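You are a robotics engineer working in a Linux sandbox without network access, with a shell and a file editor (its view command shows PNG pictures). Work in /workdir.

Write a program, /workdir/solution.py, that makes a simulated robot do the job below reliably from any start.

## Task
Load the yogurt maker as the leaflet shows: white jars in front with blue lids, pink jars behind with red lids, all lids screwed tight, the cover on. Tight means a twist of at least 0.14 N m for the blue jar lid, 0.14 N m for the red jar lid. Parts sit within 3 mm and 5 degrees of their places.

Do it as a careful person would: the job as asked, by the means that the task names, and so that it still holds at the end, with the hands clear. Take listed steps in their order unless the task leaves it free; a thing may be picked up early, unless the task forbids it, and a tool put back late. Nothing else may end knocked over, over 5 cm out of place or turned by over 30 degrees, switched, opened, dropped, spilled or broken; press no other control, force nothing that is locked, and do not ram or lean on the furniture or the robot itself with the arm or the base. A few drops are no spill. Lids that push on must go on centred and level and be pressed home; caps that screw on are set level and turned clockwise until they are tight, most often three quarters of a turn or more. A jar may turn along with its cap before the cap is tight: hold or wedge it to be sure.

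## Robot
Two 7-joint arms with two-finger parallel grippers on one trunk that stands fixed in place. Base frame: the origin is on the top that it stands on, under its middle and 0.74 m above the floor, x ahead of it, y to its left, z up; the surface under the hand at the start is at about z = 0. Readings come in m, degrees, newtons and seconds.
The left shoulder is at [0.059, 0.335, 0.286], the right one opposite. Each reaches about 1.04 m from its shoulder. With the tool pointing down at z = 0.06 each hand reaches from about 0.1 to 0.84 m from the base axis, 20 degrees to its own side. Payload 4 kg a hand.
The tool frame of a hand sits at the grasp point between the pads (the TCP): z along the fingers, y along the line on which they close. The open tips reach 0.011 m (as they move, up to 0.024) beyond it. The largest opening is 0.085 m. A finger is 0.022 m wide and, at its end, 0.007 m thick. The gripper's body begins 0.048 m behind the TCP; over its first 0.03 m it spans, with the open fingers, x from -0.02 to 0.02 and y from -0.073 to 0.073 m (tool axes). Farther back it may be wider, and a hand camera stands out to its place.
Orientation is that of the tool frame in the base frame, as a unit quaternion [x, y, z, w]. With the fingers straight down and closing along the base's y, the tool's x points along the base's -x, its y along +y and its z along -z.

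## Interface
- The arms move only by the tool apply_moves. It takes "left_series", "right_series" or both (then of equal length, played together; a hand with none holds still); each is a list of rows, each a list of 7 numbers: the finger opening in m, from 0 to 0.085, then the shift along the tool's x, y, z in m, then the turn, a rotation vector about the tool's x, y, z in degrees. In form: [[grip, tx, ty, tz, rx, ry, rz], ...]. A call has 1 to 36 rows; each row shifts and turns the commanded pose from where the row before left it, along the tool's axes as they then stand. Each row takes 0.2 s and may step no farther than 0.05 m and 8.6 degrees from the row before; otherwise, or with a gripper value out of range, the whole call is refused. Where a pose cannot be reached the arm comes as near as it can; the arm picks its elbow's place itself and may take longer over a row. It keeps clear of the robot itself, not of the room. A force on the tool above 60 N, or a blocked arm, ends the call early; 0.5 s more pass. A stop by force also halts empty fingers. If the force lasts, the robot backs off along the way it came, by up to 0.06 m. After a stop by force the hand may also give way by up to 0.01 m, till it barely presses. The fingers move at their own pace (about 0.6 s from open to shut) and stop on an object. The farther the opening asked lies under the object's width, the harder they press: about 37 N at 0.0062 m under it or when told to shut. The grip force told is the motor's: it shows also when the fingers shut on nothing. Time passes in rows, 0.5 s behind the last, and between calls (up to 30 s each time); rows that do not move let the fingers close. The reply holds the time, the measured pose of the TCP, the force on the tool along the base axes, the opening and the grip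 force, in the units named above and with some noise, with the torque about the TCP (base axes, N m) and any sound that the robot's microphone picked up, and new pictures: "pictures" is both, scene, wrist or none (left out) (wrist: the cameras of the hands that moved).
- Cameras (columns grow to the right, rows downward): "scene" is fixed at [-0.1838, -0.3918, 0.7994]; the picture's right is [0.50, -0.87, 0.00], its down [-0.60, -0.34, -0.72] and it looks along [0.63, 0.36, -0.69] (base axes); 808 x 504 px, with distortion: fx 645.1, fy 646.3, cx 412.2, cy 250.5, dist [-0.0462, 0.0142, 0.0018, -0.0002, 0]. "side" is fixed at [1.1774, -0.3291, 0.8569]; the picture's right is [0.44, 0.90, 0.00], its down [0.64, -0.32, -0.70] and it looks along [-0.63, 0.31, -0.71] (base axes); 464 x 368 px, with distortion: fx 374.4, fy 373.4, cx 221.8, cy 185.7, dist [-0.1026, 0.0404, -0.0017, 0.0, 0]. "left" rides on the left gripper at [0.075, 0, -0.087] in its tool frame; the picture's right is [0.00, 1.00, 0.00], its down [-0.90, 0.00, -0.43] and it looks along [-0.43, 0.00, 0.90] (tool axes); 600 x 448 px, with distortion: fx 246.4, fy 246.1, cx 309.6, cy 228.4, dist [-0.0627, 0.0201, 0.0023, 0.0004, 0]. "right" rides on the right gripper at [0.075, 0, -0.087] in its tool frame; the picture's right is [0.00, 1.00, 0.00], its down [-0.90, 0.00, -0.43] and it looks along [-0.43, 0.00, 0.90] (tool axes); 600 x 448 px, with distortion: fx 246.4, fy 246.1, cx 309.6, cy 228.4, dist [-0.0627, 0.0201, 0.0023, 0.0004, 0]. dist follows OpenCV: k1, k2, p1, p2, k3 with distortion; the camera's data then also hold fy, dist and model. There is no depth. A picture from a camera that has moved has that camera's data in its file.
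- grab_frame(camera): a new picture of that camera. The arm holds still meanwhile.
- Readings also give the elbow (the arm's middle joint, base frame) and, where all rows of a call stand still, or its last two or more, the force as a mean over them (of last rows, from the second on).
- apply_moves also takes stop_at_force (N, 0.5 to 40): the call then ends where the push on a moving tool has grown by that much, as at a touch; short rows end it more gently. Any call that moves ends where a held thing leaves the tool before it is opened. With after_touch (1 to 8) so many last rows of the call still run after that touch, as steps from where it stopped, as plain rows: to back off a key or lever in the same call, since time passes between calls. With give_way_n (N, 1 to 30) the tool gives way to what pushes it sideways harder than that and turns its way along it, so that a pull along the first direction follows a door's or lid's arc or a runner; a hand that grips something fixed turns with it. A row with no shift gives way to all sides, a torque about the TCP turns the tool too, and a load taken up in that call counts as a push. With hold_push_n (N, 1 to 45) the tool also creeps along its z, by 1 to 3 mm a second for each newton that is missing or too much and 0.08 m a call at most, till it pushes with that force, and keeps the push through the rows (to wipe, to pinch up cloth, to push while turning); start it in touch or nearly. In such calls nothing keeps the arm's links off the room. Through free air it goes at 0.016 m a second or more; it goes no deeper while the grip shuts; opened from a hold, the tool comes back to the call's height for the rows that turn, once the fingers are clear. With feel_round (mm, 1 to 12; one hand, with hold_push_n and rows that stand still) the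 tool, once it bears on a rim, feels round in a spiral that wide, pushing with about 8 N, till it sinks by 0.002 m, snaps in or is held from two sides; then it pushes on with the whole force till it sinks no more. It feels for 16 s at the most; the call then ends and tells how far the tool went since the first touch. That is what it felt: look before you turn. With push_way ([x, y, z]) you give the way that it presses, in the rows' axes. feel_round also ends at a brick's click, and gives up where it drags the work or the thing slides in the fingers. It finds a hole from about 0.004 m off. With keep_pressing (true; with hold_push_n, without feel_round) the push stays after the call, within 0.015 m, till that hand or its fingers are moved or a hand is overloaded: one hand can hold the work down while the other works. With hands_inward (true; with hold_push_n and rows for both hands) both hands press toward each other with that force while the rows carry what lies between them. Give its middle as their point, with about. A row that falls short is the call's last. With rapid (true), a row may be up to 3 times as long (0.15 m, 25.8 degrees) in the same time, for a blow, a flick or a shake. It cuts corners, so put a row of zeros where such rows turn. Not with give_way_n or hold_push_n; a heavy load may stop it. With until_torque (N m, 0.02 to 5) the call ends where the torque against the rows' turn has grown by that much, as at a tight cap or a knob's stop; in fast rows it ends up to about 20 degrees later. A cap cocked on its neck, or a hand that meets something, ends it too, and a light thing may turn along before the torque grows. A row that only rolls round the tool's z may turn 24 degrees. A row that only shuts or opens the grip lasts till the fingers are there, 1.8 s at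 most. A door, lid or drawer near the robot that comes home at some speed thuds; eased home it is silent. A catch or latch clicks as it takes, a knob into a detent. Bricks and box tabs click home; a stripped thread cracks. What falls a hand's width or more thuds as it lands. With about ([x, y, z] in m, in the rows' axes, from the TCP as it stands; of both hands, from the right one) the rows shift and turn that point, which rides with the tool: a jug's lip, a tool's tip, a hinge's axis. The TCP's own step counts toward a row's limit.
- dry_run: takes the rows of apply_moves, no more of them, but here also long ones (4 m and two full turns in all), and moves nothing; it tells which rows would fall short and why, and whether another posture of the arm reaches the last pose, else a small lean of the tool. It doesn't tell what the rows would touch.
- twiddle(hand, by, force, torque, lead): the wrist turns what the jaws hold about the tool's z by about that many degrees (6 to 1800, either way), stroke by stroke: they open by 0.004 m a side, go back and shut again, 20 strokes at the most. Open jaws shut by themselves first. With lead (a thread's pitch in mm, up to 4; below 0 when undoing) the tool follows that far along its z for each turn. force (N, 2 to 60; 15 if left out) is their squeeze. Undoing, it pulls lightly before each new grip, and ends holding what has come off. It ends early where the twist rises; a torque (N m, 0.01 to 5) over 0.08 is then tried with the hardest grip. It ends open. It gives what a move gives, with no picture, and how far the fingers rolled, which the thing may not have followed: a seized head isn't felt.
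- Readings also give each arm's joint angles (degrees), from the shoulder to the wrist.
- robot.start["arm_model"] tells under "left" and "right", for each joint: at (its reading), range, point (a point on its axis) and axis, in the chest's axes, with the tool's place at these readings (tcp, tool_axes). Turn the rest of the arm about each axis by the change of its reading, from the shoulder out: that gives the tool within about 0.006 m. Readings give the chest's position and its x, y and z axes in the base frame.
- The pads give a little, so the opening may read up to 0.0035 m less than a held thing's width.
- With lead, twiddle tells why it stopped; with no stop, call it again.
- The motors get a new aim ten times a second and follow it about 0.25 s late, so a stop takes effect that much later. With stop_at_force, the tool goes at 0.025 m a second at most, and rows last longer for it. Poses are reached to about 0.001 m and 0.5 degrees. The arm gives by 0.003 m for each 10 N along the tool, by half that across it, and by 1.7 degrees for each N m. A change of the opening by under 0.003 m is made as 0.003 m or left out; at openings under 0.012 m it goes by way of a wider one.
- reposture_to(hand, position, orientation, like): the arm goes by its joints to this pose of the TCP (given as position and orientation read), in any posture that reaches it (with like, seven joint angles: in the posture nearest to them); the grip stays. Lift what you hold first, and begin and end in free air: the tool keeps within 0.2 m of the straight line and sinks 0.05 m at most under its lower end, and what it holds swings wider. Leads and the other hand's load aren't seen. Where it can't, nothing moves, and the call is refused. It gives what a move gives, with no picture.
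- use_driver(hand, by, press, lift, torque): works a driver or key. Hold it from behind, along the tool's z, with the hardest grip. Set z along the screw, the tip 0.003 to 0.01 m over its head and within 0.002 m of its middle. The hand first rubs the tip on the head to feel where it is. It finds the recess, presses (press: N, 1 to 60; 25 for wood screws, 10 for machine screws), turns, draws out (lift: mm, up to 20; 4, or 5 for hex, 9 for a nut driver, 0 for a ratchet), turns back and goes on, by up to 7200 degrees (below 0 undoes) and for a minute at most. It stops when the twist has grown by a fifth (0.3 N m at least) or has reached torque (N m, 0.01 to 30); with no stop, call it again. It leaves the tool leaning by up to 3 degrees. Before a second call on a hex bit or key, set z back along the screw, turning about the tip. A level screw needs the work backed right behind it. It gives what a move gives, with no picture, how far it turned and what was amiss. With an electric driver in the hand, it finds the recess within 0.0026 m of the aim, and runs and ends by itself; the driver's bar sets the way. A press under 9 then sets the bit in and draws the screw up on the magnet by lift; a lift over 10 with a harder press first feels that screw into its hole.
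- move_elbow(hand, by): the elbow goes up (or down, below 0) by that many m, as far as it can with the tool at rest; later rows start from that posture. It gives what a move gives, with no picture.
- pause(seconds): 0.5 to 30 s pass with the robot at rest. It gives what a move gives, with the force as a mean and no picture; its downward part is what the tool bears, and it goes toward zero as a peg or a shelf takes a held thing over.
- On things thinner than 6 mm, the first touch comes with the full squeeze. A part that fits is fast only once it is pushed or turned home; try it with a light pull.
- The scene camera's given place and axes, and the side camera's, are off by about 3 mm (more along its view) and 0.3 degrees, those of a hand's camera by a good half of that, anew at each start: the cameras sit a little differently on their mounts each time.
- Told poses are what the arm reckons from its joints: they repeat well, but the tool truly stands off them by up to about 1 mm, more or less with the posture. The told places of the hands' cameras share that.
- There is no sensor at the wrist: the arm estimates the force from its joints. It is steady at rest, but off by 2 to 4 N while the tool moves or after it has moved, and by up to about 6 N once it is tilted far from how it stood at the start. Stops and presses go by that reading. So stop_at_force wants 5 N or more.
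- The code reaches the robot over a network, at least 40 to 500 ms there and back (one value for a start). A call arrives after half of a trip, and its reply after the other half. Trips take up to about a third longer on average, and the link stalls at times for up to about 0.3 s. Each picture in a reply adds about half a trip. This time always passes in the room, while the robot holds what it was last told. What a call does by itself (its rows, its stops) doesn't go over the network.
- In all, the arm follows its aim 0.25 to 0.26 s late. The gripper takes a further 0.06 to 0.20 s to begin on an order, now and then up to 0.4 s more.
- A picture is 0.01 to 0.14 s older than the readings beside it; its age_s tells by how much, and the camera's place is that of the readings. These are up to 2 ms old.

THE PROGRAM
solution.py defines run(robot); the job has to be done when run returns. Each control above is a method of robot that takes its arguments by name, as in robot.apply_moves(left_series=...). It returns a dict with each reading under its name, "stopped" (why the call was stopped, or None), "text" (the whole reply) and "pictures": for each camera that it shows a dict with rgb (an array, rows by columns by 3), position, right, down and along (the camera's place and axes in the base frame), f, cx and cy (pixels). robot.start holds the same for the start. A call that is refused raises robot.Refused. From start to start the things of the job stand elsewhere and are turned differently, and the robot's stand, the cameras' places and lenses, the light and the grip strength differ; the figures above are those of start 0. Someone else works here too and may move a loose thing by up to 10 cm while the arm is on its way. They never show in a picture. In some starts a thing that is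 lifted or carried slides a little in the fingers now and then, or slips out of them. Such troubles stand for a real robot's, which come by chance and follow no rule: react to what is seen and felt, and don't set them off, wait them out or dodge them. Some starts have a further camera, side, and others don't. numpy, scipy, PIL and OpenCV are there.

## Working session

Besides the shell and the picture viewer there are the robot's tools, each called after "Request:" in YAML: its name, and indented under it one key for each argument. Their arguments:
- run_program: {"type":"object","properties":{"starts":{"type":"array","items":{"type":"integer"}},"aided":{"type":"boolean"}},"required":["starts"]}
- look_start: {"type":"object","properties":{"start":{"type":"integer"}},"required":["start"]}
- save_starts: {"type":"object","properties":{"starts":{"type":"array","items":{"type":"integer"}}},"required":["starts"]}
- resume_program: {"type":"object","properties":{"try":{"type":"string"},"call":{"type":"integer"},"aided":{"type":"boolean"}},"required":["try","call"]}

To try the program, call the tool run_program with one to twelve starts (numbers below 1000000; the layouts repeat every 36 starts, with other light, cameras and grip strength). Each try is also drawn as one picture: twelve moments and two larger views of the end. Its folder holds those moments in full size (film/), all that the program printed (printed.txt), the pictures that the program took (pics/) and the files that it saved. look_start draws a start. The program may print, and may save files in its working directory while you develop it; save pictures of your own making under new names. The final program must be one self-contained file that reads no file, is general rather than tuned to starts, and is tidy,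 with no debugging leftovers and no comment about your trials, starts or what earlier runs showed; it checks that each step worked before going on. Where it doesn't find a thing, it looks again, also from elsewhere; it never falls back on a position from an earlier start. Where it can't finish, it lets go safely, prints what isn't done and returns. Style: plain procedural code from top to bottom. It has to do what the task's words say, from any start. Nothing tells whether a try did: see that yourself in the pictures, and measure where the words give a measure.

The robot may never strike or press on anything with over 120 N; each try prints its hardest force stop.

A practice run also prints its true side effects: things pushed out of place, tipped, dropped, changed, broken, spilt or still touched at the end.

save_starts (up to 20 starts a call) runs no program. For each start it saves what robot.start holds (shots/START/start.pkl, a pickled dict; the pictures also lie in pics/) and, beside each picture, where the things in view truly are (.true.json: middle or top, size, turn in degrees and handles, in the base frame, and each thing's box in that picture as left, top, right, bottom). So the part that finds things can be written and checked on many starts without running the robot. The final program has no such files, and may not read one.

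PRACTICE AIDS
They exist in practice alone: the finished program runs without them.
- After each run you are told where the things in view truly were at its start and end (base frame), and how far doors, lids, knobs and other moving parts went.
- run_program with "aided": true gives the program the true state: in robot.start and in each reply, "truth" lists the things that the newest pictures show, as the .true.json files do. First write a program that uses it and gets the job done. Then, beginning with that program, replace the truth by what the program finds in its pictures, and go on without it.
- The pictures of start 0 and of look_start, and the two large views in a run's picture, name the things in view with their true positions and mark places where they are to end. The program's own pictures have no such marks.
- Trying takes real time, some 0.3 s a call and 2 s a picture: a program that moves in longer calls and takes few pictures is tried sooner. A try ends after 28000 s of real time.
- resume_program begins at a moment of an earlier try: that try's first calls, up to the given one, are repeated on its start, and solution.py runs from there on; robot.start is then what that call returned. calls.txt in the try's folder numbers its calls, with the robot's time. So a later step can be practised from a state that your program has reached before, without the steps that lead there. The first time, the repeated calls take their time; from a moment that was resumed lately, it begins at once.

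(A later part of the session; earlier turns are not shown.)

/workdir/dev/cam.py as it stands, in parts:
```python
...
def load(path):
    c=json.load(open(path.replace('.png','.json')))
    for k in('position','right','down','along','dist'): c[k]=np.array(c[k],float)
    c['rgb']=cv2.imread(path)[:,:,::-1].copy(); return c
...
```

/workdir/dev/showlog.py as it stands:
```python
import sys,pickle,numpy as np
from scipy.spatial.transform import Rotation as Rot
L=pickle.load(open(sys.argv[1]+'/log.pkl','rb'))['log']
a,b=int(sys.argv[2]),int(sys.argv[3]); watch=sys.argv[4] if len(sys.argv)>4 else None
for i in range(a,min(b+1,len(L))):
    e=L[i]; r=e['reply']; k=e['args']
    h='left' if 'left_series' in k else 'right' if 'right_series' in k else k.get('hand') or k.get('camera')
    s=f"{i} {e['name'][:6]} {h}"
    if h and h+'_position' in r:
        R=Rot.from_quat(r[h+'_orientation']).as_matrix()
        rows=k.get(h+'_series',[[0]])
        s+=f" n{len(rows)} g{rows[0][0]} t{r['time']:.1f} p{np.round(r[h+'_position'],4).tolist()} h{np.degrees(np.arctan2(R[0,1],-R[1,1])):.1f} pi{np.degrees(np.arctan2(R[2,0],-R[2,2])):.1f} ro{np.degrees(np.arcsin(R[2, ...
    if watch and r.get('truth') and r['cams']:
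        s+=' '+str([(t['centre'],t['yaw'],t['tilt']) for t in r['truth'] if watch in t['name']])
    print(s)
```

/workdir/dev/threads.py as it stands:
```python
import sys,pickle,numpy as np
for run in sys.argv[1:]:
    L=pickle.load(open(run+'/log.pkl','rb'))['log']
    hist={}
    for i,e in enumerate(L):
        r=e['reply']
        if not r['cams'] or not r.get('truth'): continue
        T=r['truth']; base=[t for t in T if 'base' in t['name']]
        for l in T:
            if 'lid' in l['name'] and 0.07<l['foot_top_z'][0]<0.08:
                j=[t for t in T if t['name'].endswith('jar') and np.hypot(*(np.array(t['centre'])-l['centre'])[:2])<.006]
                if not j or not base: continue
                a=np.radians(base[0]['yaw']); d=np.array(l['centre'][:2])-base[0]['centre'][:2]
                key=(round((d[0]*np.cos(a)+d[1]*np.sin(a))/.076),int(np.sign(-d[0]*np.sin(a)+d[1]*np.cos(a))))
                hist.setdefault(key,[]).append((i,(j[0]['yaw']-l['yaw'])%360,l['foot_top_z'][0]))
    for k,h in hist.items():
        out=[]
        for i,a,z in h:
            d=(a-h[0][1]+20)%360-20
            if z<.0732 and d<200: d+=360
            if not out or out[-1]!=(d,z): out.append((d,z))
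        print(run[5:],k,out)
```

```bash
cd /workdir; sed -n '/^\[86 /,/^\[12[0-9] /p' runs/024_start30/events.txt | cut -c1-150 | head -30; grep -E "^\[(8[0-9]|10[0-9]|11[0-9]|120) " runs/024_start30/events.txt | cut -c1-170; python3 dev/showlog.py runs/024_start30 104 120 "red jar lid" | cut -c1-260
```

```text
[82 t170] confirm red lid True q1.00 [ 0.2316 -0.2219  0.    ] err [-0.4 -0.9  0. ]
[84 t175] confirm red lid True q1.00 [ 0.2312 -0.2217  0.    ] err [-0.8 -0.7  0. ]
[87 t182] PICK True red lid left 315 15 0.0545
[88 t182] STOP stopped in row 4 (left hand): the held thing left the tool; the commanded pose is now the measured one
[88 t183] no travel left [  0.437  -0.342   0.13  -59.674  15.   ]
[88 t183] PUT False red lid 5 off [-132.3   66.8] yaw 38.5
[100 t198] search 6 []
[102 t210] confirm red lid True q0.88 [ 0.252  -0.2179  0.    ] 
[104 t216] confirm red lid True q0.62 [ 0.2524 -0.2175  0.    ] 
[107 t222] PICK True red lid left 338 15 0.0548
[109 t224] confirm base True q0.70 [ 0.3984 -0.2709  0.    ] err [-0.6 -0.9  0. ] yaw 0.4
[111 t228] lower False foot 0.0844 0.0548 [0.9, -1.8, 1.7]
[112 t229] lower False foot 0.0842 0.0548 [0.2, -0.4, 1.6]
[113 t246] FEEL red lid foot 0.0814 [' [-0.0017, 0.0001, -0.0029]'] 
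[114 t247] not felt to rest foot 0.0953
[115 t247] confirm base True q0.65 [ 0.3983 -0.2712  0.    ] err [-0.7 -1.2  0. ] yaw 0.4
[117 t251] lower False foot 0.0813 0.0548 [-0.3, -0.3, 0.0]
[118 t252] lower False foot 0.0813 0.0548 [-0.2, -0.4, 0.9]
[119 t270] FEEL red lid foot 0.0812 [': [0.001, -0.0003, -0.0004]'] 
[120 t270] not felt to rest foot 0.0968
[120 t270] PUT False red lid 5 off [ 1.6 -0.1] yaw 29.9
104 grab_f left
105 apply_ left n5 g0.074 t218.2 p[0.2486, -0.2165, 0.0249] h-22.7 pi14.9 ro-0.1 F[-2.0, -0.9, -0.5] T[0.13, -0.25, 0.15] w0.0739 {'stop_at_force': 6} 
106 apply_ left n2 g0.0 t220.2 p[0.2487, -0.2166, 0.0248] h-22.7 pi14.9 ro-0.1 F[-2.0, -1.1, -0.4] T[0.14, -0.24, 0.15] w0.0548  
107 apply_ left n6 g0.0 t222.0 p[0.2487, -0.2165, 0.1301] h-22.7 pi14.9 ro-0.1 F[-0.3, 0.9, -2.6] T[-0.32, -0.01, 0.01] w0.0548  
108 apply_ left n8 g0.0 t224.2 p[0.4364, -0.3417, 0.1281] h-59.7 pi15.0 ro0.1 F[1.4, -3.1, -1.5] T[0.22, 0.45, 0.09] w0.0548  
109 grab_f left [([0.438, -0.344, 0.111], -146.0, 180), ([0.255, -0.395, 0.007], -90.0, 0), ([0.16, -0.536, 0.007], -60.0, 0)]
110 apply_ left n1 g0.0 t225.3 p[0.4354, -0.3435, 0.1285] h-59.5 pi15.1 ro-0.0 F[0.2, -2.5, -0.9] T[0.28, 0.15, 0.1] w0.0548  
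111 apply_ left n9 g0.0 t227.6 p[0.436, -0.344, 0.1092] h-59.4 pi15.1 ro-0.0 F[0.9, -1.8, 1.7] T[0.24, 0.13, 0.12] w0.0548 {'stop_at_force': 6} stopped in row 8 (left hand): the force on the tool changed by as much
112 apply_ left n4 g0.0 t229.0 p[0.4351, -0.3436, 0.109] h-59.6 pi15.1 ro-0.0 F[0.2, -0.4, 1.6] T[0.15, 0.2, 0.12] w0.0548 {'stop_at_force': 6} stopped in row 3 (left hand): the force on the tool changed by as much
113 apply_ left n2 g0.0 t246.2 p[0.4334, -0.3438, 0.1062] h-58.6 pi15.3 ro-0.0 F[1.7, -3.6, 5.7] T[0.05, 0.21, 0.16] w0.0548 {'hold_push_n': 8, 'feel_round': 4, 'push_way': [-0.2602038264974447, 0.0006040785302089124, 0.9655535219578545]} 
114 apply_ left n2 g0.0 t247.2 p[0.4325, -0.3415, 0.1201] h-59.6 pi14.8 ro-0.4 F[0.4, -1.3, -2.5] T[-0.05, 0.09, 0.07] w0.0548  
115 grab_f left [([0.434, -0.344, 0.105], -144.0, 179), ([0.255, -0.395, 0.007], -90.0, 0), ([0.16, -0.536, 0.007], -60.0, 0)]
116 apply_ left n1 g0.0 t248.3 p[0.4349, -0.3436, 0.1291] h-59.5 pi15.1 ro0.1 F[-0.2, -1.6, 0.2] T[0.2, 0.08, 0.16] w0.0548  
117 apply_ left n9 g0.0 t250.9 p[0.435, -0.3448, 0.1061] h-59.5 pi15.1 ro0.1 F[-0.3, -0.3, 0.0] T[-0.14, 0.05, 0.09] w0.0548 {'stop_at_force': 6} stopped in row 9 (left hand): the force on the tool changed by as much
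118 apply_ left n3 g0.0 t252.2 p[0.4352, -0.3446, 0.1061] h-59.5 pi15.2 ro0.2 F[-0.2, -0.4, 0.9] T[0.01, 0.07, 0.09] w0.0548 {'stop_at_force': 6} stopped in row 3 (left hand): the force on the tool changed by as much
119 apply_ left n2 g0.0 t269.5 p[0.4363, -0.3455, 0.106] h-60.6 pi15.4 ro0.1 F[0.8, -3.9, 6.7] T[0.47, 0.31, 0.1] w0.0548 {'hold_push_n': 8, 'feel_round': 4, 'push_way': [-0.2620080529938953, -0.003195220158462131, 0.9650603974542147]} 
120 apply_ left n2 g0.0 t270.5 p[0.4364, -0.3438, 0.1216] h-59.7 pi15.0 ro0.0 F[1.0, -2.1, -4.1] T[0.18, 0.15, 0.06] w0.0548  
```

```bash
cd /workdir; cat > dev/tw2.py <<'E'
import sys,pickle,numpy as np
for run in sys.argv[1:]:
    L=pickle.load(open(run+'/log.pkl','rb'))['log']
    rows=[];key=None
    def flush():
        if rows:
            f=np.array([r[1:] for r in rows if r[0]>=20]); l=[round(r[1]-r[2],2) for r in rows if r[0]<20]
            if len(f): print(run[5:],key[0][0],np.round(key[1],2),'r%.2f'%key[2],'light',l,'n',len(f),'post %.2f pre %.2f diff %.2f sd %.2f'%(f[:,0].mean(),f[:,1].mean(),(f[:,0]-f[:,1]).mean(),(f[:,0]-f[:,1]).std()),'Fz %.1f w %.4f'%(f[:,2].mean(),f[:,3].mean()))
    for i,e in enumerate(L):
        r=e['reply'];k=e['args']
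        if 'hold_push_n' in k and 'feel_round' not in k:
            h='left' if 'left_series' in k else 'right'; p=np.array(r[h+'_position'][:2])
            if key is None or np.linalg.norm(p-key[1])>.03: flush(); rows=[]; key=(h,p,np.hypot(p[0]-.059,abs(p[1]-(.335 if h=='left' else -.335))))
            rows.append((k['hold_push_n'],r[h+'_torque'][2],L[i-1]['reply'].get(h+'_torque',[0,0,9])[2],r[h+'_wrist_force'][2],r[h+'_grip_width']))
    flush()
E
python3 dev/tw2.py runs/024_*; python3 dev/threads.py runs/024_start{1,32,12,35} | cut -c1-110
```

```text
024_start1 l [0.62 0.12] r0.60 light [0.11, -0.04] n 3 post 0.22 pre -0.00 diff 0.22 sd 0.09 Fz 28.3 w 0.0384
024_start1 r [0.54 0.12] r0.66 light [-0.14, -0.4] n 10 post 0.11 pre 0.03 diff 0.08 sd 0.13 Fz 28.3 w 0.0361
024_start1 r [0.47 0.12] r0.61 light [0.0, 0.07] n 10 post 0.21 pre 0.11 diff 0.10 sd 0.11 Fz 27.4 w 0.0381
024_start1 r [0.62 0.04] r0.67 light [-0.09, 0.11] n 10 post 0.04 pre 0.00 diff 0.04 sd 0.08 Fz 27.2 w 0.0389
024_start1 r [0.54 0.04] r0.61 light [-0.07, 0.12] n 10 post 0.04 pre 0.02 diff 0.02 sd 0.15 Fz 27.9 w 0.0390
024_start1 r [0.46 0.05] r0.56 light [-0.03, 0.26] n 3 post 0.25 pre 0.03 diff 0.21 sd 0.14 Fz 29.0 w 0.0354
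024_start12 l [0.66 0.09] r0.65 light [-0.04, -0.15] n 10 post 0.21 pre 0.19 diff 0.02 sd 0.13 Fz 27.7 w 0.0383
024_start12 r [0.59 0.1 ] r0.69 light [-0.08, -0.02] n 10 post 0.16 pre 0.06 diff 0.10 sd 0.09 Fz 27.4 w 0.0377
024_start12 r [0.51 0.11] r0.63 light [0.16, -0.07] n 3 post 0.36 pre 0.10 diff 0.26 sd 0.02 Fz 28.3 w 0.0345
024_start12 l [0.66 0.01] r0.68 light [-0.14, 0.09] n 10 post 0.20 pre 0.23 diff -0.02 sd 0.12 Fz 26.9 w 0.0421
024_start29 r [ 0.38 -0.3 ] r0.32 light [-0.06, 0.24] n 10 post 0.03 pre -0.01 diff 0.04 sd 0.17 Fz 28.8 w 0.0374
024_start32 l [ 0.4  -0.18] r0.62 light [0.05, 0.02] n 10 post 0.14 pre 0.04 diff 0.09 sd 0.22 Fz 28.1 w 0.0377
024_start32 l [ 0.4 -0.1] r0.55 light [-0.15, 0.07] n 10 post 0.13 pre 0.15 diff -0.01 sd 0.21 Fz 27.8 w 0.0387
024_start32 r [ 0.41 -0.02] r0.47 light [0.1, -0.17] n 10 post 0.25 pre 0.19 diff 0.07 sd 0.17 Fz 28.7 w 0.0338
024_start32 l [ 0.33 -0.18] r0.58 light [0.14, 0.41] n 4 post 0.22 pre 0.07 diff 0.15 sd 0.16 Fz 27.5 w 0.0360
024_start32 l [ 0.33 -0.1 ] r0.51 light [0.11, 0.03] n 9 post 0.30 pre 0.14 diff 0.16 sd 0.17 Fz 29.0 w 0.0347
024_start32 l [ 0.33 -0.02] r0.45 light [0.13, 0.1] n 4 post 0.30 pre 0.15 diff 0.14 sd 0.12 Fz 28.8 w 0.0349
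024_start35 l [0.69 0.06] r0.69 light [-0.14, 0.24] n 5 post 0.01 pre -0.14 diff 0.15 sd 0.06 Fz 27.2 w 0.0344
024_start35 r [0.62 0.06] r0.69 light [-0.02, 0.02] n 8 post 0.35 pre 0.20 diff 0.15 sd 0.09 Fz 27.7 w 0.0335
024_start35 r [0.54 0.06] r0.62 light [0.09, 0.23] n 4 post 0.34 pre 0.18 diff 0.15 sd 0.11 Fz 28.0 w 0.0341
024_start35 l [0.69 0.14] r0.66 light [0.15, 0.03] n 3 post 0.05 pre -0.14 diff 0.18 sd 0.09 Fz 29.9 w 0.0340
024_start35 l [0.62 0.14] r0.59 light [-0.3, -0.14] n 10 post 0.03 pre -0.11 diff 0.14 sd 0.16 Fz 28.6 w 0.0338
024_start35 r [0.54 0.13] r0.67 light [0.1, -0.07] n 3 post 0.19 pre 0.01 diff 0.18 sd 0.06 Fz 27.3 w 0.0347
024_start1 (1, 1) [(0.0, 0.077), (450.0, 0.072)]
024_start1 (0, 1) [(0.0, 0.077), (449.0, 0.072)]
024_start1 (-1, 1) [(0.0, 0.077), (449.0, 0.072)]
024_start1 (1, -1) [(0.0, 0.077), (451.0, 0.072)]
024_start1 (0, -1) [(0.0, 0.077), (450.0, 0.072)]
024_start1 (-1, -1) [(0.0, 0.077), (450.0, 0.072)]
024_start32 (1, 1) [(0.0, 0.077), (435.0, 0.072)]
024_start32 (0, 1) [(0.0, 0.077), (450.0, 0.072)]
024_start32 (-1, 1) [(0.0, 0.077), (451.0, 0.072)]
024_start32 (1, -1) [(0.0, 0.077), (451.0, 0.072)]
024_start32 (0, -1) [(0.0, 0.077), (449.0, 0.072)]
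024_start32 (-1, -1) [(0.0, 0.077), (439.0, 0.072)]
024_start12 (1, 1) [(0.0, 0.077), (450.0, 0.072)]
024_start12 (0, 1) [(0.0, 0.077), (449.0, 0.072)]
024_start12 (-1, 1) [(0.0, 0.077), (450.0, 0.072)]
024_start12 (1, -1) [(0.0, 0.077), (450.0, 0.072)]
024_start35 (-1, 1) [(0.0, 0.077), (450.0, 0.072)]
024_start35 (0, 1) [(0.0, 0.077), (449.0, 0.072), (450.0, 0.072)]
024_start35 (1, 1) [(0.0, 0.077), (450.0, 0.072)]
024_start35 (-1, -1) [(0.0, 0.077), (450.0, 0.072)]
024_start35 (0, -1) [(0.0, 0.077), (450.0, 0.072)]
024_start35 (1, -1) [(0.0, 0.077), (450.0, 0.072)]
```

```bash
cd /workdir; sed -n '/PUT True blue lid 2/,$p' runs/024_start12/events.txt | cut -c1-130; echo; grep -A30 "confirm cover" runs/024_start35/events.txt | cut -c1-150 | head -32
```

```text
[378 t726] PUT True blue lid 2 off [ 0.2 -0.3] yaw 0.0
[380 t728] confirm base True q0.55 [0.5835 0.0604 0.    ] err [-1.5  1.4  0. ] yaw -0.2
[385 t743] turn left 240 16 touch 0.0774 twist -0.14 [-6.8, 2.2, 17.3] 0.0336
[391 t763] turn left 240 16 touch 0.0745 twist 0.09 [-2.7, 0.0, 16.4] 0.0316
[396 t775] turn left 45 29 touch 0.0722 twist 0.17 [-3.7, 0.2, 28.8] 0.036
[402 t785] turn left 45 29 touch 0.0721 twist -0.18 [-1.0, -1.2, 24.4] 0.0464
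[408 t796] turn left 45 29 touch 0.0721 twist 0.10 [-5.0, -0.6, 24.8] 0.0532
[414 t806] turn left 45 29 touch 0.0722 twist -0.05 [-1.4, -0.6, 27.0] 0.042
[419 t814] turn left 45 29 touch 0.0723 twist -0.21 [-2.3, -1.5, 23.5] 0.052
[425 t824] turn left 45 29 touch 0.0724 twist -0.06 [-4.4, -1.0, 27.9] 0.036
[431 t834] turn left 45 29 touch 0.0723 twist 0.10 [-6.0, 0.2, 29.6] 0.0408
[436 t844] turn left 45 29 touch 0.0721 twist -0.15 [-4.5, -0.3, 27.0] 0.0416
[441 t853] turn left 45 29 touch 0.0722 twist 0.05 [-4.5, -0.1, 29.6] 0.0304
[447 t862] turn left 45 29 touch 0.0723 twist 0.01 [-3.0, -0.8, 26.7] 0.0424
[453 t874] confirm blue lid True q1.00 [ 0.6711 -0.1202  0.    ] err [1.1 0.8 0. ]
[455 t880] confirm blue lid True q0.93 [ 0.6706 -0.1205  0.    ] err [0.6 0.5 0. ]
[458 t885] PICK True blue lid right 60 0 0.0544
[460 t887] confirm base True q0.60 [0.5857 0.0605 0.    ] err [0.7 1.5 0. ] yaw -0.3
[462 t890] lower False foot 0.0825 0.0544 [0.5, -0.5, 0.9]
[463 t892] lower False foot 0.0825 0.0544 [0.5, -0.5, 0.8]
[464 t909] FEEL blue lid foot 0.0815 ['ch: [-0.0014, 0.0, -0.0009]'] 
[465 t910] not felt to rest foot 0.0972
[466 t910] confirm base True q0.61 [0.5857 0.0598 0.    ] err [0.7 0.8 0. ] yaw -0.4
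[468 t913] lower False foot 0.0817 0.054 [2.1, -0.8, 0.5]
[469 t914] lower False foot 0.0816 0.054 [1.6, -0.9, 0.1]
[470 t931] FEEL blue lid foot 0.0818 ['h: [0.0032, -0.003, 0.0002]'] 
[471 t932] not felt to rest foot 0.0947
[471 t932] PUT False blue lid 1 off [-0.4 -5.1] yaw 47.8
[474 t936] lower False foot 0.1079 0.0544 [-2.4, -2.3, 0.4]
[475 t938] lower False foot 0.1068 0.0544 [-1.3, -2.0, 0.7]
[476 t952] FEEL blue lid foot 0.0814 ['[-0.0077, -0.0086, -0.0256]'] ): it sank and bears again, or is held from two sides; the co
[477 t953] not felt to rest foot 0.1049
[480 t957] lower False foot 0.0778 0.0544 [0.0, -1.0, -0.5]
[481 t958] lower False foot 0.0779 0.0544 [0.7, -1.0, -1.7]
[482 t970] FEEL blue lid foot 0.0755 [' [-0.003, -0.0088, -0.0022]'] 
[483 t971] not felt to rest foot 0.0961
[484 t973] lower False foot 0.0758 0.0544 [0.6, 0.3, -0.8]

[507 t972] confirm cover True q0.85 [0.9262 0.0762 0.    ] err [-1.8  1.2  0. ] yaw 0.0
[509 t977] confirm cover True q0.72 [0.9249 0.0764 0.    ] err [-3.1  1.4  0. ] yaw -0.5
[512 t982] PICK True cover left 3 45 0.014
[514 t985] confirm base True q0.61 [0.6137 0.0993 0.    ] err [-2.3  1.3  0. ] yaw -0.2
[516 t989] lower False foot 0.0572 0.014 [-0.8, 1.0, -1.3]
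[517 t990] lower False foot 0.0565 0.014 [-0.6, -1.3, -0.8]
[518 t1008] FEEL cover foot 0.0537 ['h: [0.0001, 0.0038, -0.002]'] 
[519 t1009] not felt to rest foot 0.1022
[520 t1009] confirm base True q0.64 [0.6139 0.0998 0.    ] err [-2.1  1.8  0. ] yaw -0.2
[522 t1013] lower False foot 0.0555 0.014 [-0.6, 1.6, -1.1]
[523 t1014] lower False foot 0.0557 0.014 [-2.2, 2.0, -0.1]
[524 t1022] FEEL cover foot 0.0498 [' [0.0016, -0.0015, -0.0053]'] : it sank and bears again, or is held from two sides; the comm
[525 t1023] not felt to rest foot 0.1041
[525 t1023] PUT False cover None off [ 0.1 -2.7] yaw -0.1
[529 t1036] lower False foot 0.0034 0.014 [-1.4, 0.3, -0.5]
[530 t1037] lower False foot 0.0034 0.014 [-0.7, 0.9, 0.2]
[548 t1062] search 6 []
[550 t1071] confirm cover True q0.85 [0.9255 0.0768 0.    ] err [-1.5  0.8  0. ] yaw -1.2
[552 t1076] confirm cover True q0.61 [0.9256 0.077  0.    ] err [-1.4  1.   0. ] yaw -1.7
[555 t1082] PICK True cover left 3 45 0.014
[558 t1088] confirm base True q0.64 [0.6145 0.0997 0.    ] err [-1.5  1.7  0. ] yaw -0.3
[560 t1092] lower False foot 0.0555 0.014 [-1.3, 1.2, -2.3]
[561 t1094] lower False foot 0.0547 0.014 [-1.0, -0.8, -1.3]
[562 t1100] FEEL cover foot 0.0483 [' [0.0004, -0.0027, -0.0056]'] : it sank and bears again, or is held from two sides; the comm
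[565 t1102] confirm cover True q0.68 [0.6157 0.0988 0.046 ] err [-1.3  1.8 -0. ] yaw -1.1
[565 t1102] PUT True cover None off [ 1.3 -0.9] yaw -0.8
```

View /workdir/runs/024_start12/film.png

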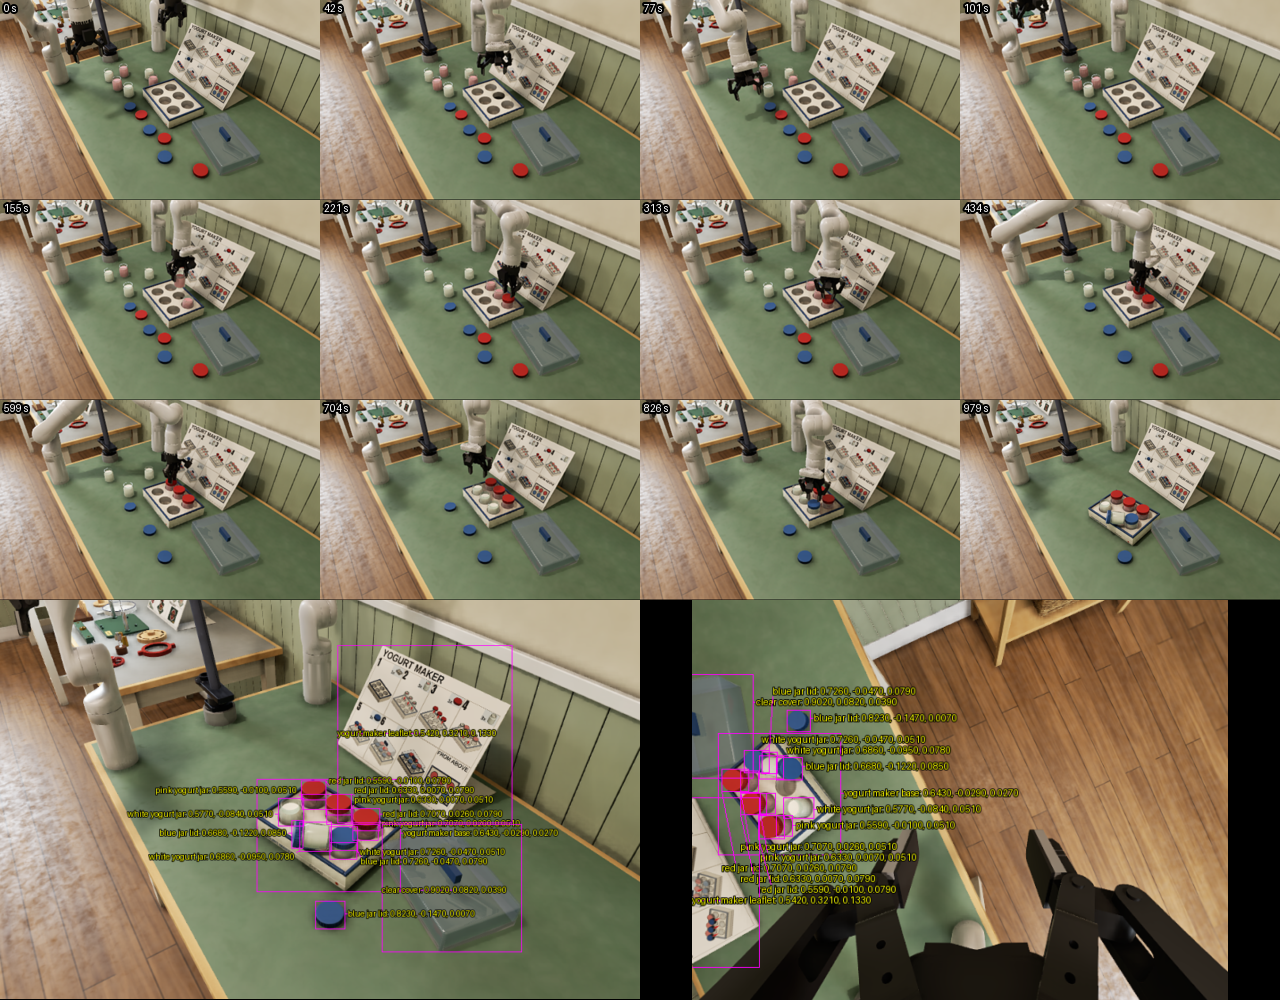

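```bash
cd /workdir; python3 - <<'E'
import pickle,numpy as np
L=pickle.load(open('runs/024_start12/log.pkl','rb'))['log']
for i in (455,460,466):
    r=L[i]['reply']; b=[t for t in L[i]['things'] if t['kind']=='blue lid' and t['well'] is None]
    print(i,[np.round(t['place'],4).tolist() for t in b],[(t['name'],t['centre'],t['foot_top_z'],t['tilt'],t['yaw']) for t in r['truth'] if 'blue' in t['name'] or 'white' in t['name']])
L=pickle.load(open('runs/024_start30/log.pkl','rb'))['log']
for i in (109,115):
    r=L[i]['reply']; b=[t for t in L[i]['things'] if t['kind']=='red lid' and t['place'][2]>.05]
    print(i,[np.round(t['place'],4).tolist() for t in b],[(t['name'],t['centre'],t['foot_top_z'],t['tilt'],t['yaw']) for t in r['truth'] if 'red' in t['name']][:1])
E
python3 dev/showlog.py runs/024_start12 398 409 | cut -c1-210; ls runs/024_start12/film
```

```text
455 [[0.6711, -0.1202, 0.0], [0.8233, -0.1462, 0.0]] [('white yogurt jar', [0.582, 0.022, 0.051], [0.018, 0.084], 0, 15.0), ('white yogurt jar', [0.656, 0.015, 0.051], [0.018, 0.084], 0, -34.0), ('white yogurt jar', [0.506, 0.029, 0.051], [0.018, 0.084], 0, -14.0), ('blue jar lid', [0.656, 0.015, 0.079], [0.072, 0.086], 0, -129.0), ('blue jar lid', [0.67, -0.121, 0.007], [0.0, 0.014], 0, 12.0), ('blue jar lid', [0.823, -0.147, 0.007], [0.0, 0.014], 0, 14.0)]
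460 [[0.58, 0.0218, 0.1044], [0.8233, -0.1462, 0.0]] [('white yogurt jar', [0.582, 0.022, 0.051], [0.018, 0.084], 0, 15.0), ('white yogurt jar', [0.656, 0.015, 0.051], [0.018, 0.084], 0, -34.0), ('white yogurt jar', [0.506, 0.029, 0.051], [0.018, 0.084], 0, -14.0), ('blue jar lid', [0.656, 0.015, 0.079], [0.072, 0.086], 0, -129.0), ('blue jar lid', [0.579, 0.022, 0.106], [0.099, 0.113], 0, -5.0), ('blue jar lid', [0.823, -0.147, 0.007], [0.0, 0.014], 0, 14.0)]
466 [[0.5798, 0.0225, 0.0972], [0.8233, -0.1462, 0.0]] [('white yogurt jar', [0.58, 0.022, 0.067], [0.033, 0.1], 1, 27.0), ('white yogurt jar', [0.656, 0.015, 0.051], [0.018, 0.084], 0, -34.0), ('white yogurt jar', [0.506, 0.029, 0.051], [0.018, 0.084], 0, -14.0), ('blue jar lid', [0.656, 0.015, 0.079], [0.072, 0.086], 0, -129.0), ('blue jar lid', [0.579, 0.022, 0.1], [0.092, 0.107], 1, -7.0), ('blue jar lid', [0.823, -0.147, 0.007], [0.0, 0.014], 0, 14.0)]
109 [[0.4383, -0.345, 0.1033]] [('red jar lid', [0.438, -0.344, 0.111], [0.104, 0.118], 180, -146.0)]
115 [[0.4345, -0.3446, 0.0953]] [('red jar lid', [0.434, -0.344, 0.105], [0.098, 0.112], 179, -144.0)]
398 apply_ left n1 g0.036 t777.0 p[0.6582, 0.0145, 0.1274] h-50.9 pi0.3 ro0.1 F[-1.4, 0.1, 1.4] T[0.29, -0.24, 0.07] w0.036  
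399 apply_ left n4 g0.036 t778.4 p[0.6557, 0.0163, 0.1264] h-28.2 pi0.2 ro0.2 F[-0.8, 1.6, 0.1] T[0.21, -0.29, 0.12] w0.036  
400 apply_ left n4 g0.036 t779.8 p[0.6565, 0.0163, 0.1268] h-5.4 pi0.3 ro-0.1 F[-0.1, 0.3, -0.4] T[0.3, -0.19, 0.2] w0.036  
401 apply_ left n7 g0.036 t781.8 p[0.6564, 0.0163, 0.1092] h-5.6 pi0.2 ro-0.1 F[1.5, -1.2, 3.2] T[0.5, 0.15, 0.3] w0.036 {'stop_at_force': 6} stopped in row 7 (left hand): the force on the tool changed by as mu
402 apply_ left n10 g0.036 t784.9 p[0.6602, 0.0129, 0.105] h-50.5 pi0.9 ro-0.5 F[-1.0, -1.2, 24.4] T[0.6, 0.32, 0.12] w0.0464 {'hold_push_n': 29} 
403 apply_ left n2 g0.036 t786.5 p[0.6565, 0.0143, 0.1093] h-50.9 pi0.3 ro0.3 F[-0.2, -1.3, 2.5] T[0.5, -0.04, 0.09] w0.0364  stopped in row 2 (left hand): the held thing left the tool; the comman
404 apply_ left n1 g0.036 t787.3 p[0.6569, 0.0146, 0.1254] h-50.8 pi0.3 ro0.3 F[0.1, -0.3, 1.0] T[0.34, 0.0, -0.04] w0.0364  
405 apply_ left n4 g0.036 t788.7 p[0.6559, 0.0157, 0.1268] h-28.2 pi0.1 ro-0.0 F[0.1, -1.0, -0.8] T[0.26, -0.06, 0.1] w0.0364  
406 apply_ left n4 g0.036 t790.1 p[0.6559, 0.0159, 0.1271] h-5.6 pi0.1 ro0.1 F[0.5, 0.2, 2.1] T[0.37, -0.11, 0.29] w0.0364  
407 apply_ left n7 g0.036 t792.2 p[0.6559, 0.0156, 0.1092] h-5.7 pi0.0 ro0.0 F[-1.5, 0.1, 2.9] T[0.4, -0.18, 0.19] w0.0364 {'stop_at_force': 6} stopped in row 7 (left hand): the force on the tool changed by as 
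408 apply_ left n10 g0.036 t795.6 p[0.6592, 0.0117, 0.1019] h-50.6 pi1.1 ro-0.1 F[-5.0, -0.6, 24.8] T[0.36, -0.22, 0.29] w0.0532 {'hold_push_n': 29} 
409 apply_ left n2 g0.036 t797.3 p[0.6561, 0.0153, 0.1095] h-50.8 pi0.2 ro0.2 F[-0.3, -0.7, 2.3] T[0.49, -0.04, 0.0] w0.0356  stopped in row 2 (left hand): the held thing left the tool; the comman
00_0s.png
01_42s.png
02_77s.png
03_101s.png
04_155s.png
05_221s.png
06_313s.png
07_434s.png
08_599s.png
09_704s.png
10_826s.png
11_979s.png
```

```bash
cd /workdir/runs; for r in 005 006 007 008 009 010 011 012 014 016 017 018 019; do d=$(ls -d ${r}_*); echo "== $d: $(ls $d | tr '\n' ' ')"; grep -vE "grab_frame" $d/calls.txt | tail -4 | cut -c1-200; done 2>&1 | head -90
```

```text
== 005_start0: calls.txt film film.png pics printed.txt solution.py 
15 18.0 s apply_moves
17 19.3 s apply_moves
19 22.2 s apply_moves
20 24.6 s apply_moves
== 006_start0: calls.txt film film.png pics printed.txt solution.py 
51 68.1 s apply_moves
53 70.1 s apply_moves
55 72.0 s apply_moves
57 73.9 s apply_moves
== 007_start0: calls.txt film film.png pics printed.txt solution.py 
78 95.1 s apply_moves
80 97.1 s apply_moves
82 98.5 s apply_moves
84 99.4 s apply_moves
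== 008_start0: calls.txt film film.png pics printed.txt solution.py 
88 106.7 s apply_moves
90 108.6 s apply_moves
92 110.6 s apply_moves
94 112.5 s apply_moves
== 009_start0: calls.txt film film.png pics printed.txt solution.py 
125 152.8 s apply_moves
127 155.4 s apply_moves
129 157.9 s apply_moves
131 160.4 s apply_moves
== 010_start0: calls.txt film film.png pics printed.txt solution.py 
191 230.8 s pause
192 231.9 s pause
193 233.0 s pause
194 234.1 s pause
== 011_start0: calls.txt film film.png iklog.json pics printed.txt solution.py 
38 63.6 s apply_moves
40 65.5 s apply_moves
42 69.0 s apply_moves
43 72.5 s apply_moves
== 012_start0: calls.txt film film.png pics printed.txt solution.py 
16 29.1 s apply_moves
18 32.6 s apply_moves
20 38.4 s reposture_to
21 39.5 s apply_moves
== 014_start0: calls.txt film film.png pics printed.txt solution.py 
93 170.7 s apply_moves
94 172.4 s apply_moves
95 184.0 s apply_moves
96 185.5 s apply_moves
== 016_start0: calls.txt film film.png pics printed.txt solution.py 
34 57.3 s move_elbow
35 59.9 s apply_moves
36 62.6 s move_elbow
37 63.9 s move_elbow
== 017_start29: calls.txt film film.png pics printed.txt solution.py 
254 446.1 s apply_moves
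255 447.0 s apply_moves
256 447.8 s apply_moves
258 449.0 s move_elbow
== 018_start29: calls.txt film film.png pics printed.txt solution.py 
298 518.5 s apply_moves
299 520.0 s apply_moves
300 520.8 s apply_moves
302 522.0 s move_elbow
== 019_start29: calls.txt film film.png printed.txt solution.py 
270 483.6 s apply_moves
271 484.4 s apply_moves
273 485.6 s move_elbow
274 487.3 s apply_moves
```

```bash
cd /workdir/runs; for r in 007 008 009 010; do d=$(ls -d ${r}_*); echo "== $d"; awk '/^def run/,0' $d/solution.py | tail -22 | cut -c1-170; echo "--"; tail -12 $d/printed.txt | cut -c1-210; done 2>&1 | head -150
```

```text
== 007_start0
def run(robot):
    init(robot); h='right'
    W=(0.399,0.092)
    for i in range(14):
        r=note(robot.apply_moves(right_series=[[0.045,0,0,0,0,0,3]]*3+[[0.045,0,0,0,0,0,0]]*3,hold_push_n=8)); brief(h,'turn'); tell(snap(h),W)
        if r['stopped']: break
--
turn t 95.1 p [0.4003 0.0928 0.1029] z [-0.007  0.007] yaw 21.0 F [0.5, -0.6, 8.6] T [0.15, 0.16, 0.02] g 0.0547 31.7 q7 -176.4 stop  []
     pink yogurt jar [0.399, 0.093, 0.051] -14.0 0 [0.018, 0.084]
     red jar lid [0.399, 0.093, 0.081] 21.0 0 [0.073, 0.088]
turn t 97.1 p [0.3996 0.0928 0.1028] z [-0.003  0.008] yaw 11.9 F [0.0, -1.3, 7.1] T [0.2, 0.25, 0.04] g 0.0547 32.0 q7 -176.0 stop  []
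     pink yogurt jar [0.399, 0.093, 0.051] -15.0 0 [0.018, 0.084]
     red jar lid [0.399, 0.093, 0.081] 12.0 0 [0.073, 0.088]
turn t 98.5 p [0.401  0.0925 0.1026] z [0.002 0.004] yaw 4.9 F [2.5, 0.3, 6.8] T [0.23, -0.05, 0.02] g 0.0547 31.5 q7 -176.4 stop  ['right hand out of reach, approached as far as the arm can: row 3 (row 3: join
     pink yogurt jar [0.4, 0.093, 0.051] -15.0 0 [0.018, 0.084]
     red jar lid [0.4, 0.093, 0.081] 5.0 0 [0.073, 0.088]
turn t 99.4 p [0.4    0.0926 0.1022] z [-0.     0.008] yaw 5.3 F [0.8, -1.5, 7.4] T [0.23, 0.04, 0.05] g 0.0547 31.5 q7 -175.2 stop  ['right hand out of reach, approached as far as the arm can: row 1 (row 1: jo
     pink yogurt jar [0.399, 0.093, 0.051] -15.0 0 [0.018, 0.084]
     red jar lid [0.399, 0.093, 0.08] 5.0 0 [0.073, 0.088]
== 008_start0
def run(robot):
    init(robot); h='right'
    W=(0.399,0.092)
    r=note(robot.apply_moves(right_series=[[0.064,0,0,0,0,0,0]]*2)); brief(h,'open');tell(snap(h),W)
    r=note(robot.apply_moves(right_series=[[0.064,0,0,0,0,0,-20]]*12)); brief(h,'back');tell(snap(h),W)
    r=note(robot.apply_moves(right_series=[[0.045,0,0,0,0,0,0]]*2)); brief(h,'shut');tell(snap(h),W)
    for i in range(16):
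        r=note(robot.apply_moves(right_series=[[0.045,0,0,0,0,0,5]]*3+[[0.045,0,0,0,0,0,0]]*3,hold_push_n=8)); brief(h,'turn'); tell(snap(h),W)
        if r['stopped']: break
--
turn t 106.7 p [0.4011 0.0922 0.0965] z [0.004 0.001] yaw 165.1 F [0.6, -1.1, 7.3] T [-0.06, -0.24, 0.07] g 0.0547 33.3 q7 -78.3 stop  []
     pink yogurt jar [0.398, 0.093, 0.051] -13.0 0 [0.018, 0.084]
     red jar lid [0.398, 0.093, 0.08] -75.0 0 [0.072, 0.087]
turn t 108.6 p [0.401  0.0922 0.0964] z [0.002 0.001] yaw 150.0 F [1.0, -0.9, 8.1] T [-0.01, -0.17, 0.13] g 0.0547 32.7 q7 -90.5 stop  []
     pink yogurt jar [0.399, 0.093, 0.051] -18.0 0 [0.018, 0.084]
     red jar lid [0.399, 0.093, 0.079] -90.0 0 [0.072, 0.086]
turn t 110.6 p [0.4009 0.0922 0.0964] z [-0.001  0.003] yaw 135.3 F [0.5, -3.4, 8.6] T [0.12, -0.01, 0.16] g 0.0547 33.0 q7 -102.4 stop  []
     pink yogurt jar [0.399, 0.093, 0.051] -30.0 0 [0.018, 0.084]
     red jar lid [0.399, 0.093, 0.079] -105.0 0 [0.072, 0.086]
turn t 112.5 p [0.4011 0.0921 0.0964] z [0.    0.004] yaw 120.1 F [1.8, -2.1, 6.5] T [0.05, 0.02, 0.12] g 0.0547 32.4 q7 -114.7 stop  []
     pink yogurt jar [0.399, 0.094, 0.051] -43.0 0 [0.018, 0.084]
     red jar lid [0.399, 0.094, 0.079] -120.0 0 [0.072, 0.086]
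== 009_start0
def run(robot):
    init(robot); h='right'
    W=(0.399,0.092)
    r=note(robot.apply_moves(right_series=[[0.064,0,0,0,0,0,0]]*2)); brief(h,'open');tell(snap(h),W)
    r=note(robot.apply_moves(right_series=[[0.064,0,0,0,0,0,-20]]*12)); brief(h,'back');tell(snap(h),W)
    r=note(robot.apply_moves(right_series=[[0.045,0,0,0,0,0,0]]*2)); brief(h,'shut');tell(snap(h),W)
    for push in (8,12,16,20,25,30,35,40):
      for i in range(2):
        r=note(robot.apply_moves(right_series=[[0.045,0,0,0,0,0,0]]*3+[[0.045,0,0,0,0,0,4]]*3+[[0.045,0,0,0,0,0,0]]*3,hold_push_n=push)); brief(h,'turn %d'%push); tell(sn
        if r['stopped']: break
--
turn 35 t 152.8 p [0.4042 0.0951 0.0678] z [0.009 0.008] yaw -156.1 F [-2.0, -0.6, 33.3] T [-0.88, -0.24, 0.44] g 0.054 31.2 q7 -51.3 stop  []
     pink yogurt jar [0.4, 0.094, 0.051] -179.0 0 [0.018, 0.084]
     red jar lid [0.4, 0.094, 0.079] 97.0 0 [0.072, 0.087]
turn 35 t 155.4 p [0.4051 0.0947 0.0676] z [0.012 0.001] yaw -167.8 F [3.6, -3.4, 35.3] T [-1.32, 0.21, -0.04] g 0.054 30.4 q7 -61.0 stop  []
     pink yogurt jar [0.4, 0.094, 0.051] 170.0 0 [0.018, 0.084]
     red jar lid [0.4, 0.094, 0.079] 86.0 0 [0.072, 0.086]
turn 40 t 157.9 p [0.4057 0.0941 0.0678] z [0.006 0.   ] yaw -179.9 F [1.7, -12.6, 41.3] T [0.68, 0.11, 0.03] g 0.054 30.6 q7 -70.3 stop  []
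     pink yogurt jar [0.4, 0.094, 0.051] 159.0 0 [0.018, 0.084]
     red jar lid [0.4, 0.094, 0.079] 76.0 0 [0.072, 0.087]
turn 40 t 160.4 p [0.4057 0.0932 0.0678] z [ 0.01  -0.001] yaw 168.0 F [2.5, -7.5, 41.8] T [-1.5, 0.31, 0.03] g 0.054 30.6 q7 -80.3 stop  []
     pink yogurt jar [0.4, 0.094, 0.051] 148.0 0 [0.018, 0.084]
     red jar lid [0.4, 0.094, 0.079] 64.0 0 [0.072, 0.087]
== 010_start0
def run(robot):
    init(robot); h='right'
    W=(0.399,0.092)
    r=note(robot.apply_moves(right_series=[[0.064,0,0,0,0,0,0]]*2+[[0.064,0,0,-0.015,0,0,0]]*2)); brief(h,'open')
    r=note(robot.apply_moves(right_series=[[0.036,0,0,0,0,0,-20]]*12+[[0.036,0,0,0,0,0,4]]*3+[[0.036,0,0,0,0,0,0]]*3)); brief(h,'back')
    sync(h); S['g'][h]=0.036
    avg(h)
    p,R=pose(h)
    go(h,[0.399,0.093,p[2]],rest=2); brief(h)
    go(h,[0.399,0.093,0.10],step=0.002,stop_at_force=6); brief(h,'touch'); tell(snap(h),W)
    for push in (10,20,30,40,45):
        r=note(robot.apply_moves(right_series=[[0.036,0,0,0,0,0,0]]*6+[[0.036,0,0,0,0,0,4]]*7,hold_push_n=push,keep_pressing=True)); brief(h,'turn %d'%push); 
        avg(h)
        tell(snap(h),W)
        if r['stopped']: break
    r=note(robot.apply_moves(right_series=[[0.036,0,0,-0.01,0,0,0]]*3)); brief(h,'up'); avg(h); tell(snap(h),W)
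--
turn 40 t 189.2 p [0.4027 0.0965 0.1095] z [0.011 0.006] yaw -123.5 F [-0.8, -5.0, 38.0] T [-0.29, 0.0, 0.47] g 0.0348 8.3 q7 -20.3 stop  []
   avg F [-1.  -4.7 37.8] T [-0.276  0.018  0.238] sd [0.006 0.006 0.074] Tz [0.38, 0.35, 0.3, 0.28, 0.26, 0.23, 0.21, 0.2, 0.17, 0.17, 0.16, 0.14]
     pink yogurt jar [0.399, 0.094, 0.051] -134.0 0 [0.018, 0.084]
     red jar lid [0.399, 0.094, 0.079] 137.0 0 [0.072, 0.086]
turn 45 t 206.1 p [0.4071 0.0973 0.1066] z [0.02  0.009] yaw -151.9 F [3.3, -3.6, 42.9] T [-0.51, -0.05, 0.22] g 0.0384 16.0 q7 -44.2 stop  []
   avg F [ 2.8  3.1 15.3] T [-0.232  0.102  0.052] sd [0.078 0.049 0.052] Tz [0.22, 0.02, 0.05, 0.02, 0.04, 0.02, 0.04, 0.04, 0.05, 0.03, 0.05, 0.05]
     pink yogurt jar [0.399, 0.092, 0.051] -135.0 0 [0.018, 0.084]
     red jar lid [0.399, 0.092, 0.079] 136.0 0 [0.072, 0.086]
up t 221.0 p [0.4007 0.0934 0.0994] z [0.002 0.009] yaw -152.2 F [-1.3, -3.6, 11.4] T [-0.02, 0.08, 0.01] g 0.0441 6.3 q7 -44.2 stop stopped in row 3 (right hand): the held thing left the tool; the commanded po
   avg F [-1.9 -2.9 13.4] T [-0.058 -0.023 -0.079] sd [0.019 0.012 0.008] Tz [-0.08, -0.07, -0.08, -0.08, -0.08, -0.1, -0.07, -0.08, -0.08, -0.08, -0.07, -0.08]
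     pink yogurt jar [0.399, 0.093, 0.051] -135.0 0 [0.018, 0.084]
     red jar lid [0.399, 0.093, 0.079] 136.0 0 [0.072, 0.086]
```

```bash
cd /workdir; grep -A2 "^turn" runs/009_start0/printed.txt | grep -v "^--" | paste - - - | awk '{print $2,"t",$4,$5,$6,$7,$8,"|",$0}' | sed -E 's/\|.*F (\[[^]]*\]) T (\[[^]]*\]) g ([0-9.]+) ([0-9.]+).*jar \[[^]]*\] ([-0-9.]+).*lid \[[^]]*\] ([-0-9.]+).*/F\1 T\2 g \3 \4 jar \5 lid \6/' | cut -c1-170; python3 - <<'E'
import pickle,numpy as np,glob
for run in sorted(glob.glob('runs/024_*')):
    L=pickle.load(open(run+'/log.pkl','rb'))['log']; last=None; cur=None; gf=[]
    for i,e in enumerate(L):
        r=e['reply'];k=e['args']
        if e['held'] and 'left_grip_force' in r: gf.append(max(r['left_grip_force'],r['right_grip_force']))
        if 'hold_push_n' in k and 'feel_round' not in k:
            h='left' if 'left_series' in k else 'right'
            cur=cur or dict(p=np.array(r[h+'_position']),cmd=0,w=[],h=h); cur['cmd']+=sum(x[6] for x in k[h+'_series']); cur['w'].append(r[h+'_grip_width'])
        if r['cams'] and r.get('truth'):
            T=r['truth']
            def near(T,n): 
                c=[t for t in T if n(t['name']) and np.hypot(*(np.array(t['centre'])-cur['p'])[:2])<.02]; return c[0] if c else None
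            if cur and last:
                j0,j1=[near(x,lambda s:s.endswith('jar')) for x in(last,T)]
                if j0 and j1:
                    print(run[9:],cur['h'][0],'spare %.0f jar %.0f'%(cur['cmd']-450,(j0['yaw']-j1['yaw']+10)%360-10),'w',np.round(np.array(cur['w'])*1e3).astype(int)); cur=None
            if not cur: last=T
    print('  grip force',np.median(gf))
E
```

```text
8 t 122.4 p [0.3991 0.0936 0.091 F[-2.0, -2.1, 7.5] T[0.08, -0.25, 0.01] g 0.0547 33.1 jar -56.0 lid -132.0
8 t 124.9 p [0.3986 0.0932 0.091 F[-0.4, -1.0, 9.2] T[-0.01, 0.08, 0.05] g 0.0547 32.7 jar -67.0 lid -144.0
12 t 127.5 p [0.3992 0.0939 0.0907] F[0.0, -0.8, 12.1] T[-0.03, 0.02, 0.08] g 0.0547 32.3 jar -78.0 lid -156.0
12 t 130.0 p [0.3992 0.0939 0.0903] F[-0.8, -1.5, 12.2] T[0.06, -0.08, 0.08] g 0.0547 32.6 jar -89.0 lid -168.0
16 t 132.5 p [0.3995 0.0944 0.0898] F[-0.8, -0.6, 16.1] T[-0.15, -0.06, 0.08] g 0.0547 32.7 jar -101.0 lid -180.0
16 t 135.1 p [0.3997 0.0947 0.0894] F[0.7, 1.0, 15.3] T[-0.12, 0.21, 0.18] g 0.0547 32.5 jar -111.0 lid 169.0
20 t 137.6 p [0.3999 0.0947 0.0886] F[-0.9, -1.2, 19.5] T[0.06, 0.16, 0.17] g 0.0547 32.2 jar -122.0 lid 157.0
20 t 140.1 p [0.4003 0.0952 0.0876] F[-0.1, -0.9, 18.5] T[-0.1, 0.1, 0.06] g 0.0547 31.7 jar -134.0 lid 146.0
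25 t 142.7 p [0.4006 0.0951 0.0824] F[-0.4, -2.0, 24.7] T[-0.12, 0.07, 0.25] g 0.0543 30.6 jar -141.0 lid 138.0
25 t 145.2 p [0.4012 0.0954 0.0795] F[-1.0, -2.5, 25.4] T[-0.08, -0.05, 0.35] g 0.0543 30.2 jar -151.0 lid 128.0
30 t 147.8 p [0.4024 0.0959 0.0729] F[0.4, -3.0, 27.4] T[-0.29, 0.1, 0.19] g 0.054 31.5 jar -158.0 lid 119.0
30 t 150.3 p [0.4031 0.0955 0.0678] F[1.2, -4.0, 30.8] T[-0.19, 0.12, 0.25] g 0.054 30.5 jar -167.0 lid 109.0
35 t 152.8 p [0.4042 0.0951 0.0678] F[-2.0, -0.6, 33.3] T[-0.88, -0.24, 0.44] g 0.054 31.2 jar -179.0 lid 97.0
35 t 155.4 p [0.4051 0.0947 0.0676] F[3.6, -3.4, 35.3] T[-1.32, 0.21, -0.04] g 0.054 30.4 jar 170.0 lid 86.0
40 t 157.9 p [0.4057 0.0941 0.0678] F[1.7, -12.6, 41.3] T[0.68, 0.11, 0.03] g 0.054 30.6 jar 159.0 lid 76.0
40 t 160.4 p [0.4057 0.0932 0.0678] F[2.5, -7.5, 41.8] T[-1.5, 0.31, 0.03] g 0.054 30.6 jar 148.0 lid 64.0
start1 l spare 165 jar 120 w [33 33 40 36 38]
start1 r spare 480 jar 330 w [34 32 41 30 34 29 42 34 32 33 42 43]
start1 r spare 480 jar 21 w [34 33 41 48 34 44 32 32 37 36 34 44]
start1 r spare 480 jar 21 w [38 34 41 36 39 38 34 40 50 31 41 40]
start1 r spare 480 jar 28 w [34 39 35 44 35 36 40 42 31 50 40 37]
start1 r spare 165 jar 128 w [33 33 39 36 32]
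  grip force 23.8
start12 l spare 480 jar 24 w [34 39 34 42 42 37 44 43 42 37 29 33]
start12 r spare 480 jar 343 w [40 39 40 37 40 42 31 39 42 36 35 36]
start12 r spare 165 jar 95 w [34 35 34 35 34]
start12 l spare 480 jar 41 w [34 32 36 46 53 42 52 36 41 42 30 42]
  grip force 22.6
start29 r spare 480 jar 81 w [37 37 40 41 37 38 31 42 38 32 40 35]
  grip force 20.7
  grip force 24.6
start32 l spare 480 jar 290 w [35 33 44 42 38 39 33 28 43 34 40 35]
start32 l spare 480 jar 29 w [33 37 36 40 35 44 35 40 46 39 34 40]
start32 r spare 480 jar 343 w [40 33 34 33 34 35 30 35 35 35 31 37]
start32 l spare 210 jar 154 w [35 36 37 35 37 36]
start32 l spare 435 jar 321 w [36 33 35 39 29 34 37 34 35 36 34]
start32 l spare 210 jar 175 w [35 34 34 35 36 35]
  grip force 29.7
start35 l spare 255 jar 204 w [37 33 36 34 34 34 34]
start35 r spare 390 jar 234 w [33 33 34 34 34 34 34 32 34 34]
start35 r spare 210 jar 138 w [34 33 34 34 34 34]
start35 l spare 165 jar 140 w [33 37 34 34 34]
start35 l spare 480 jar 19 w [36 37 34 34 34 34 34 34 34 34 34 34]
start35 r spare 165 jar 108 w [33 37 34 36 34]
  grip force 37.650000000000006
```

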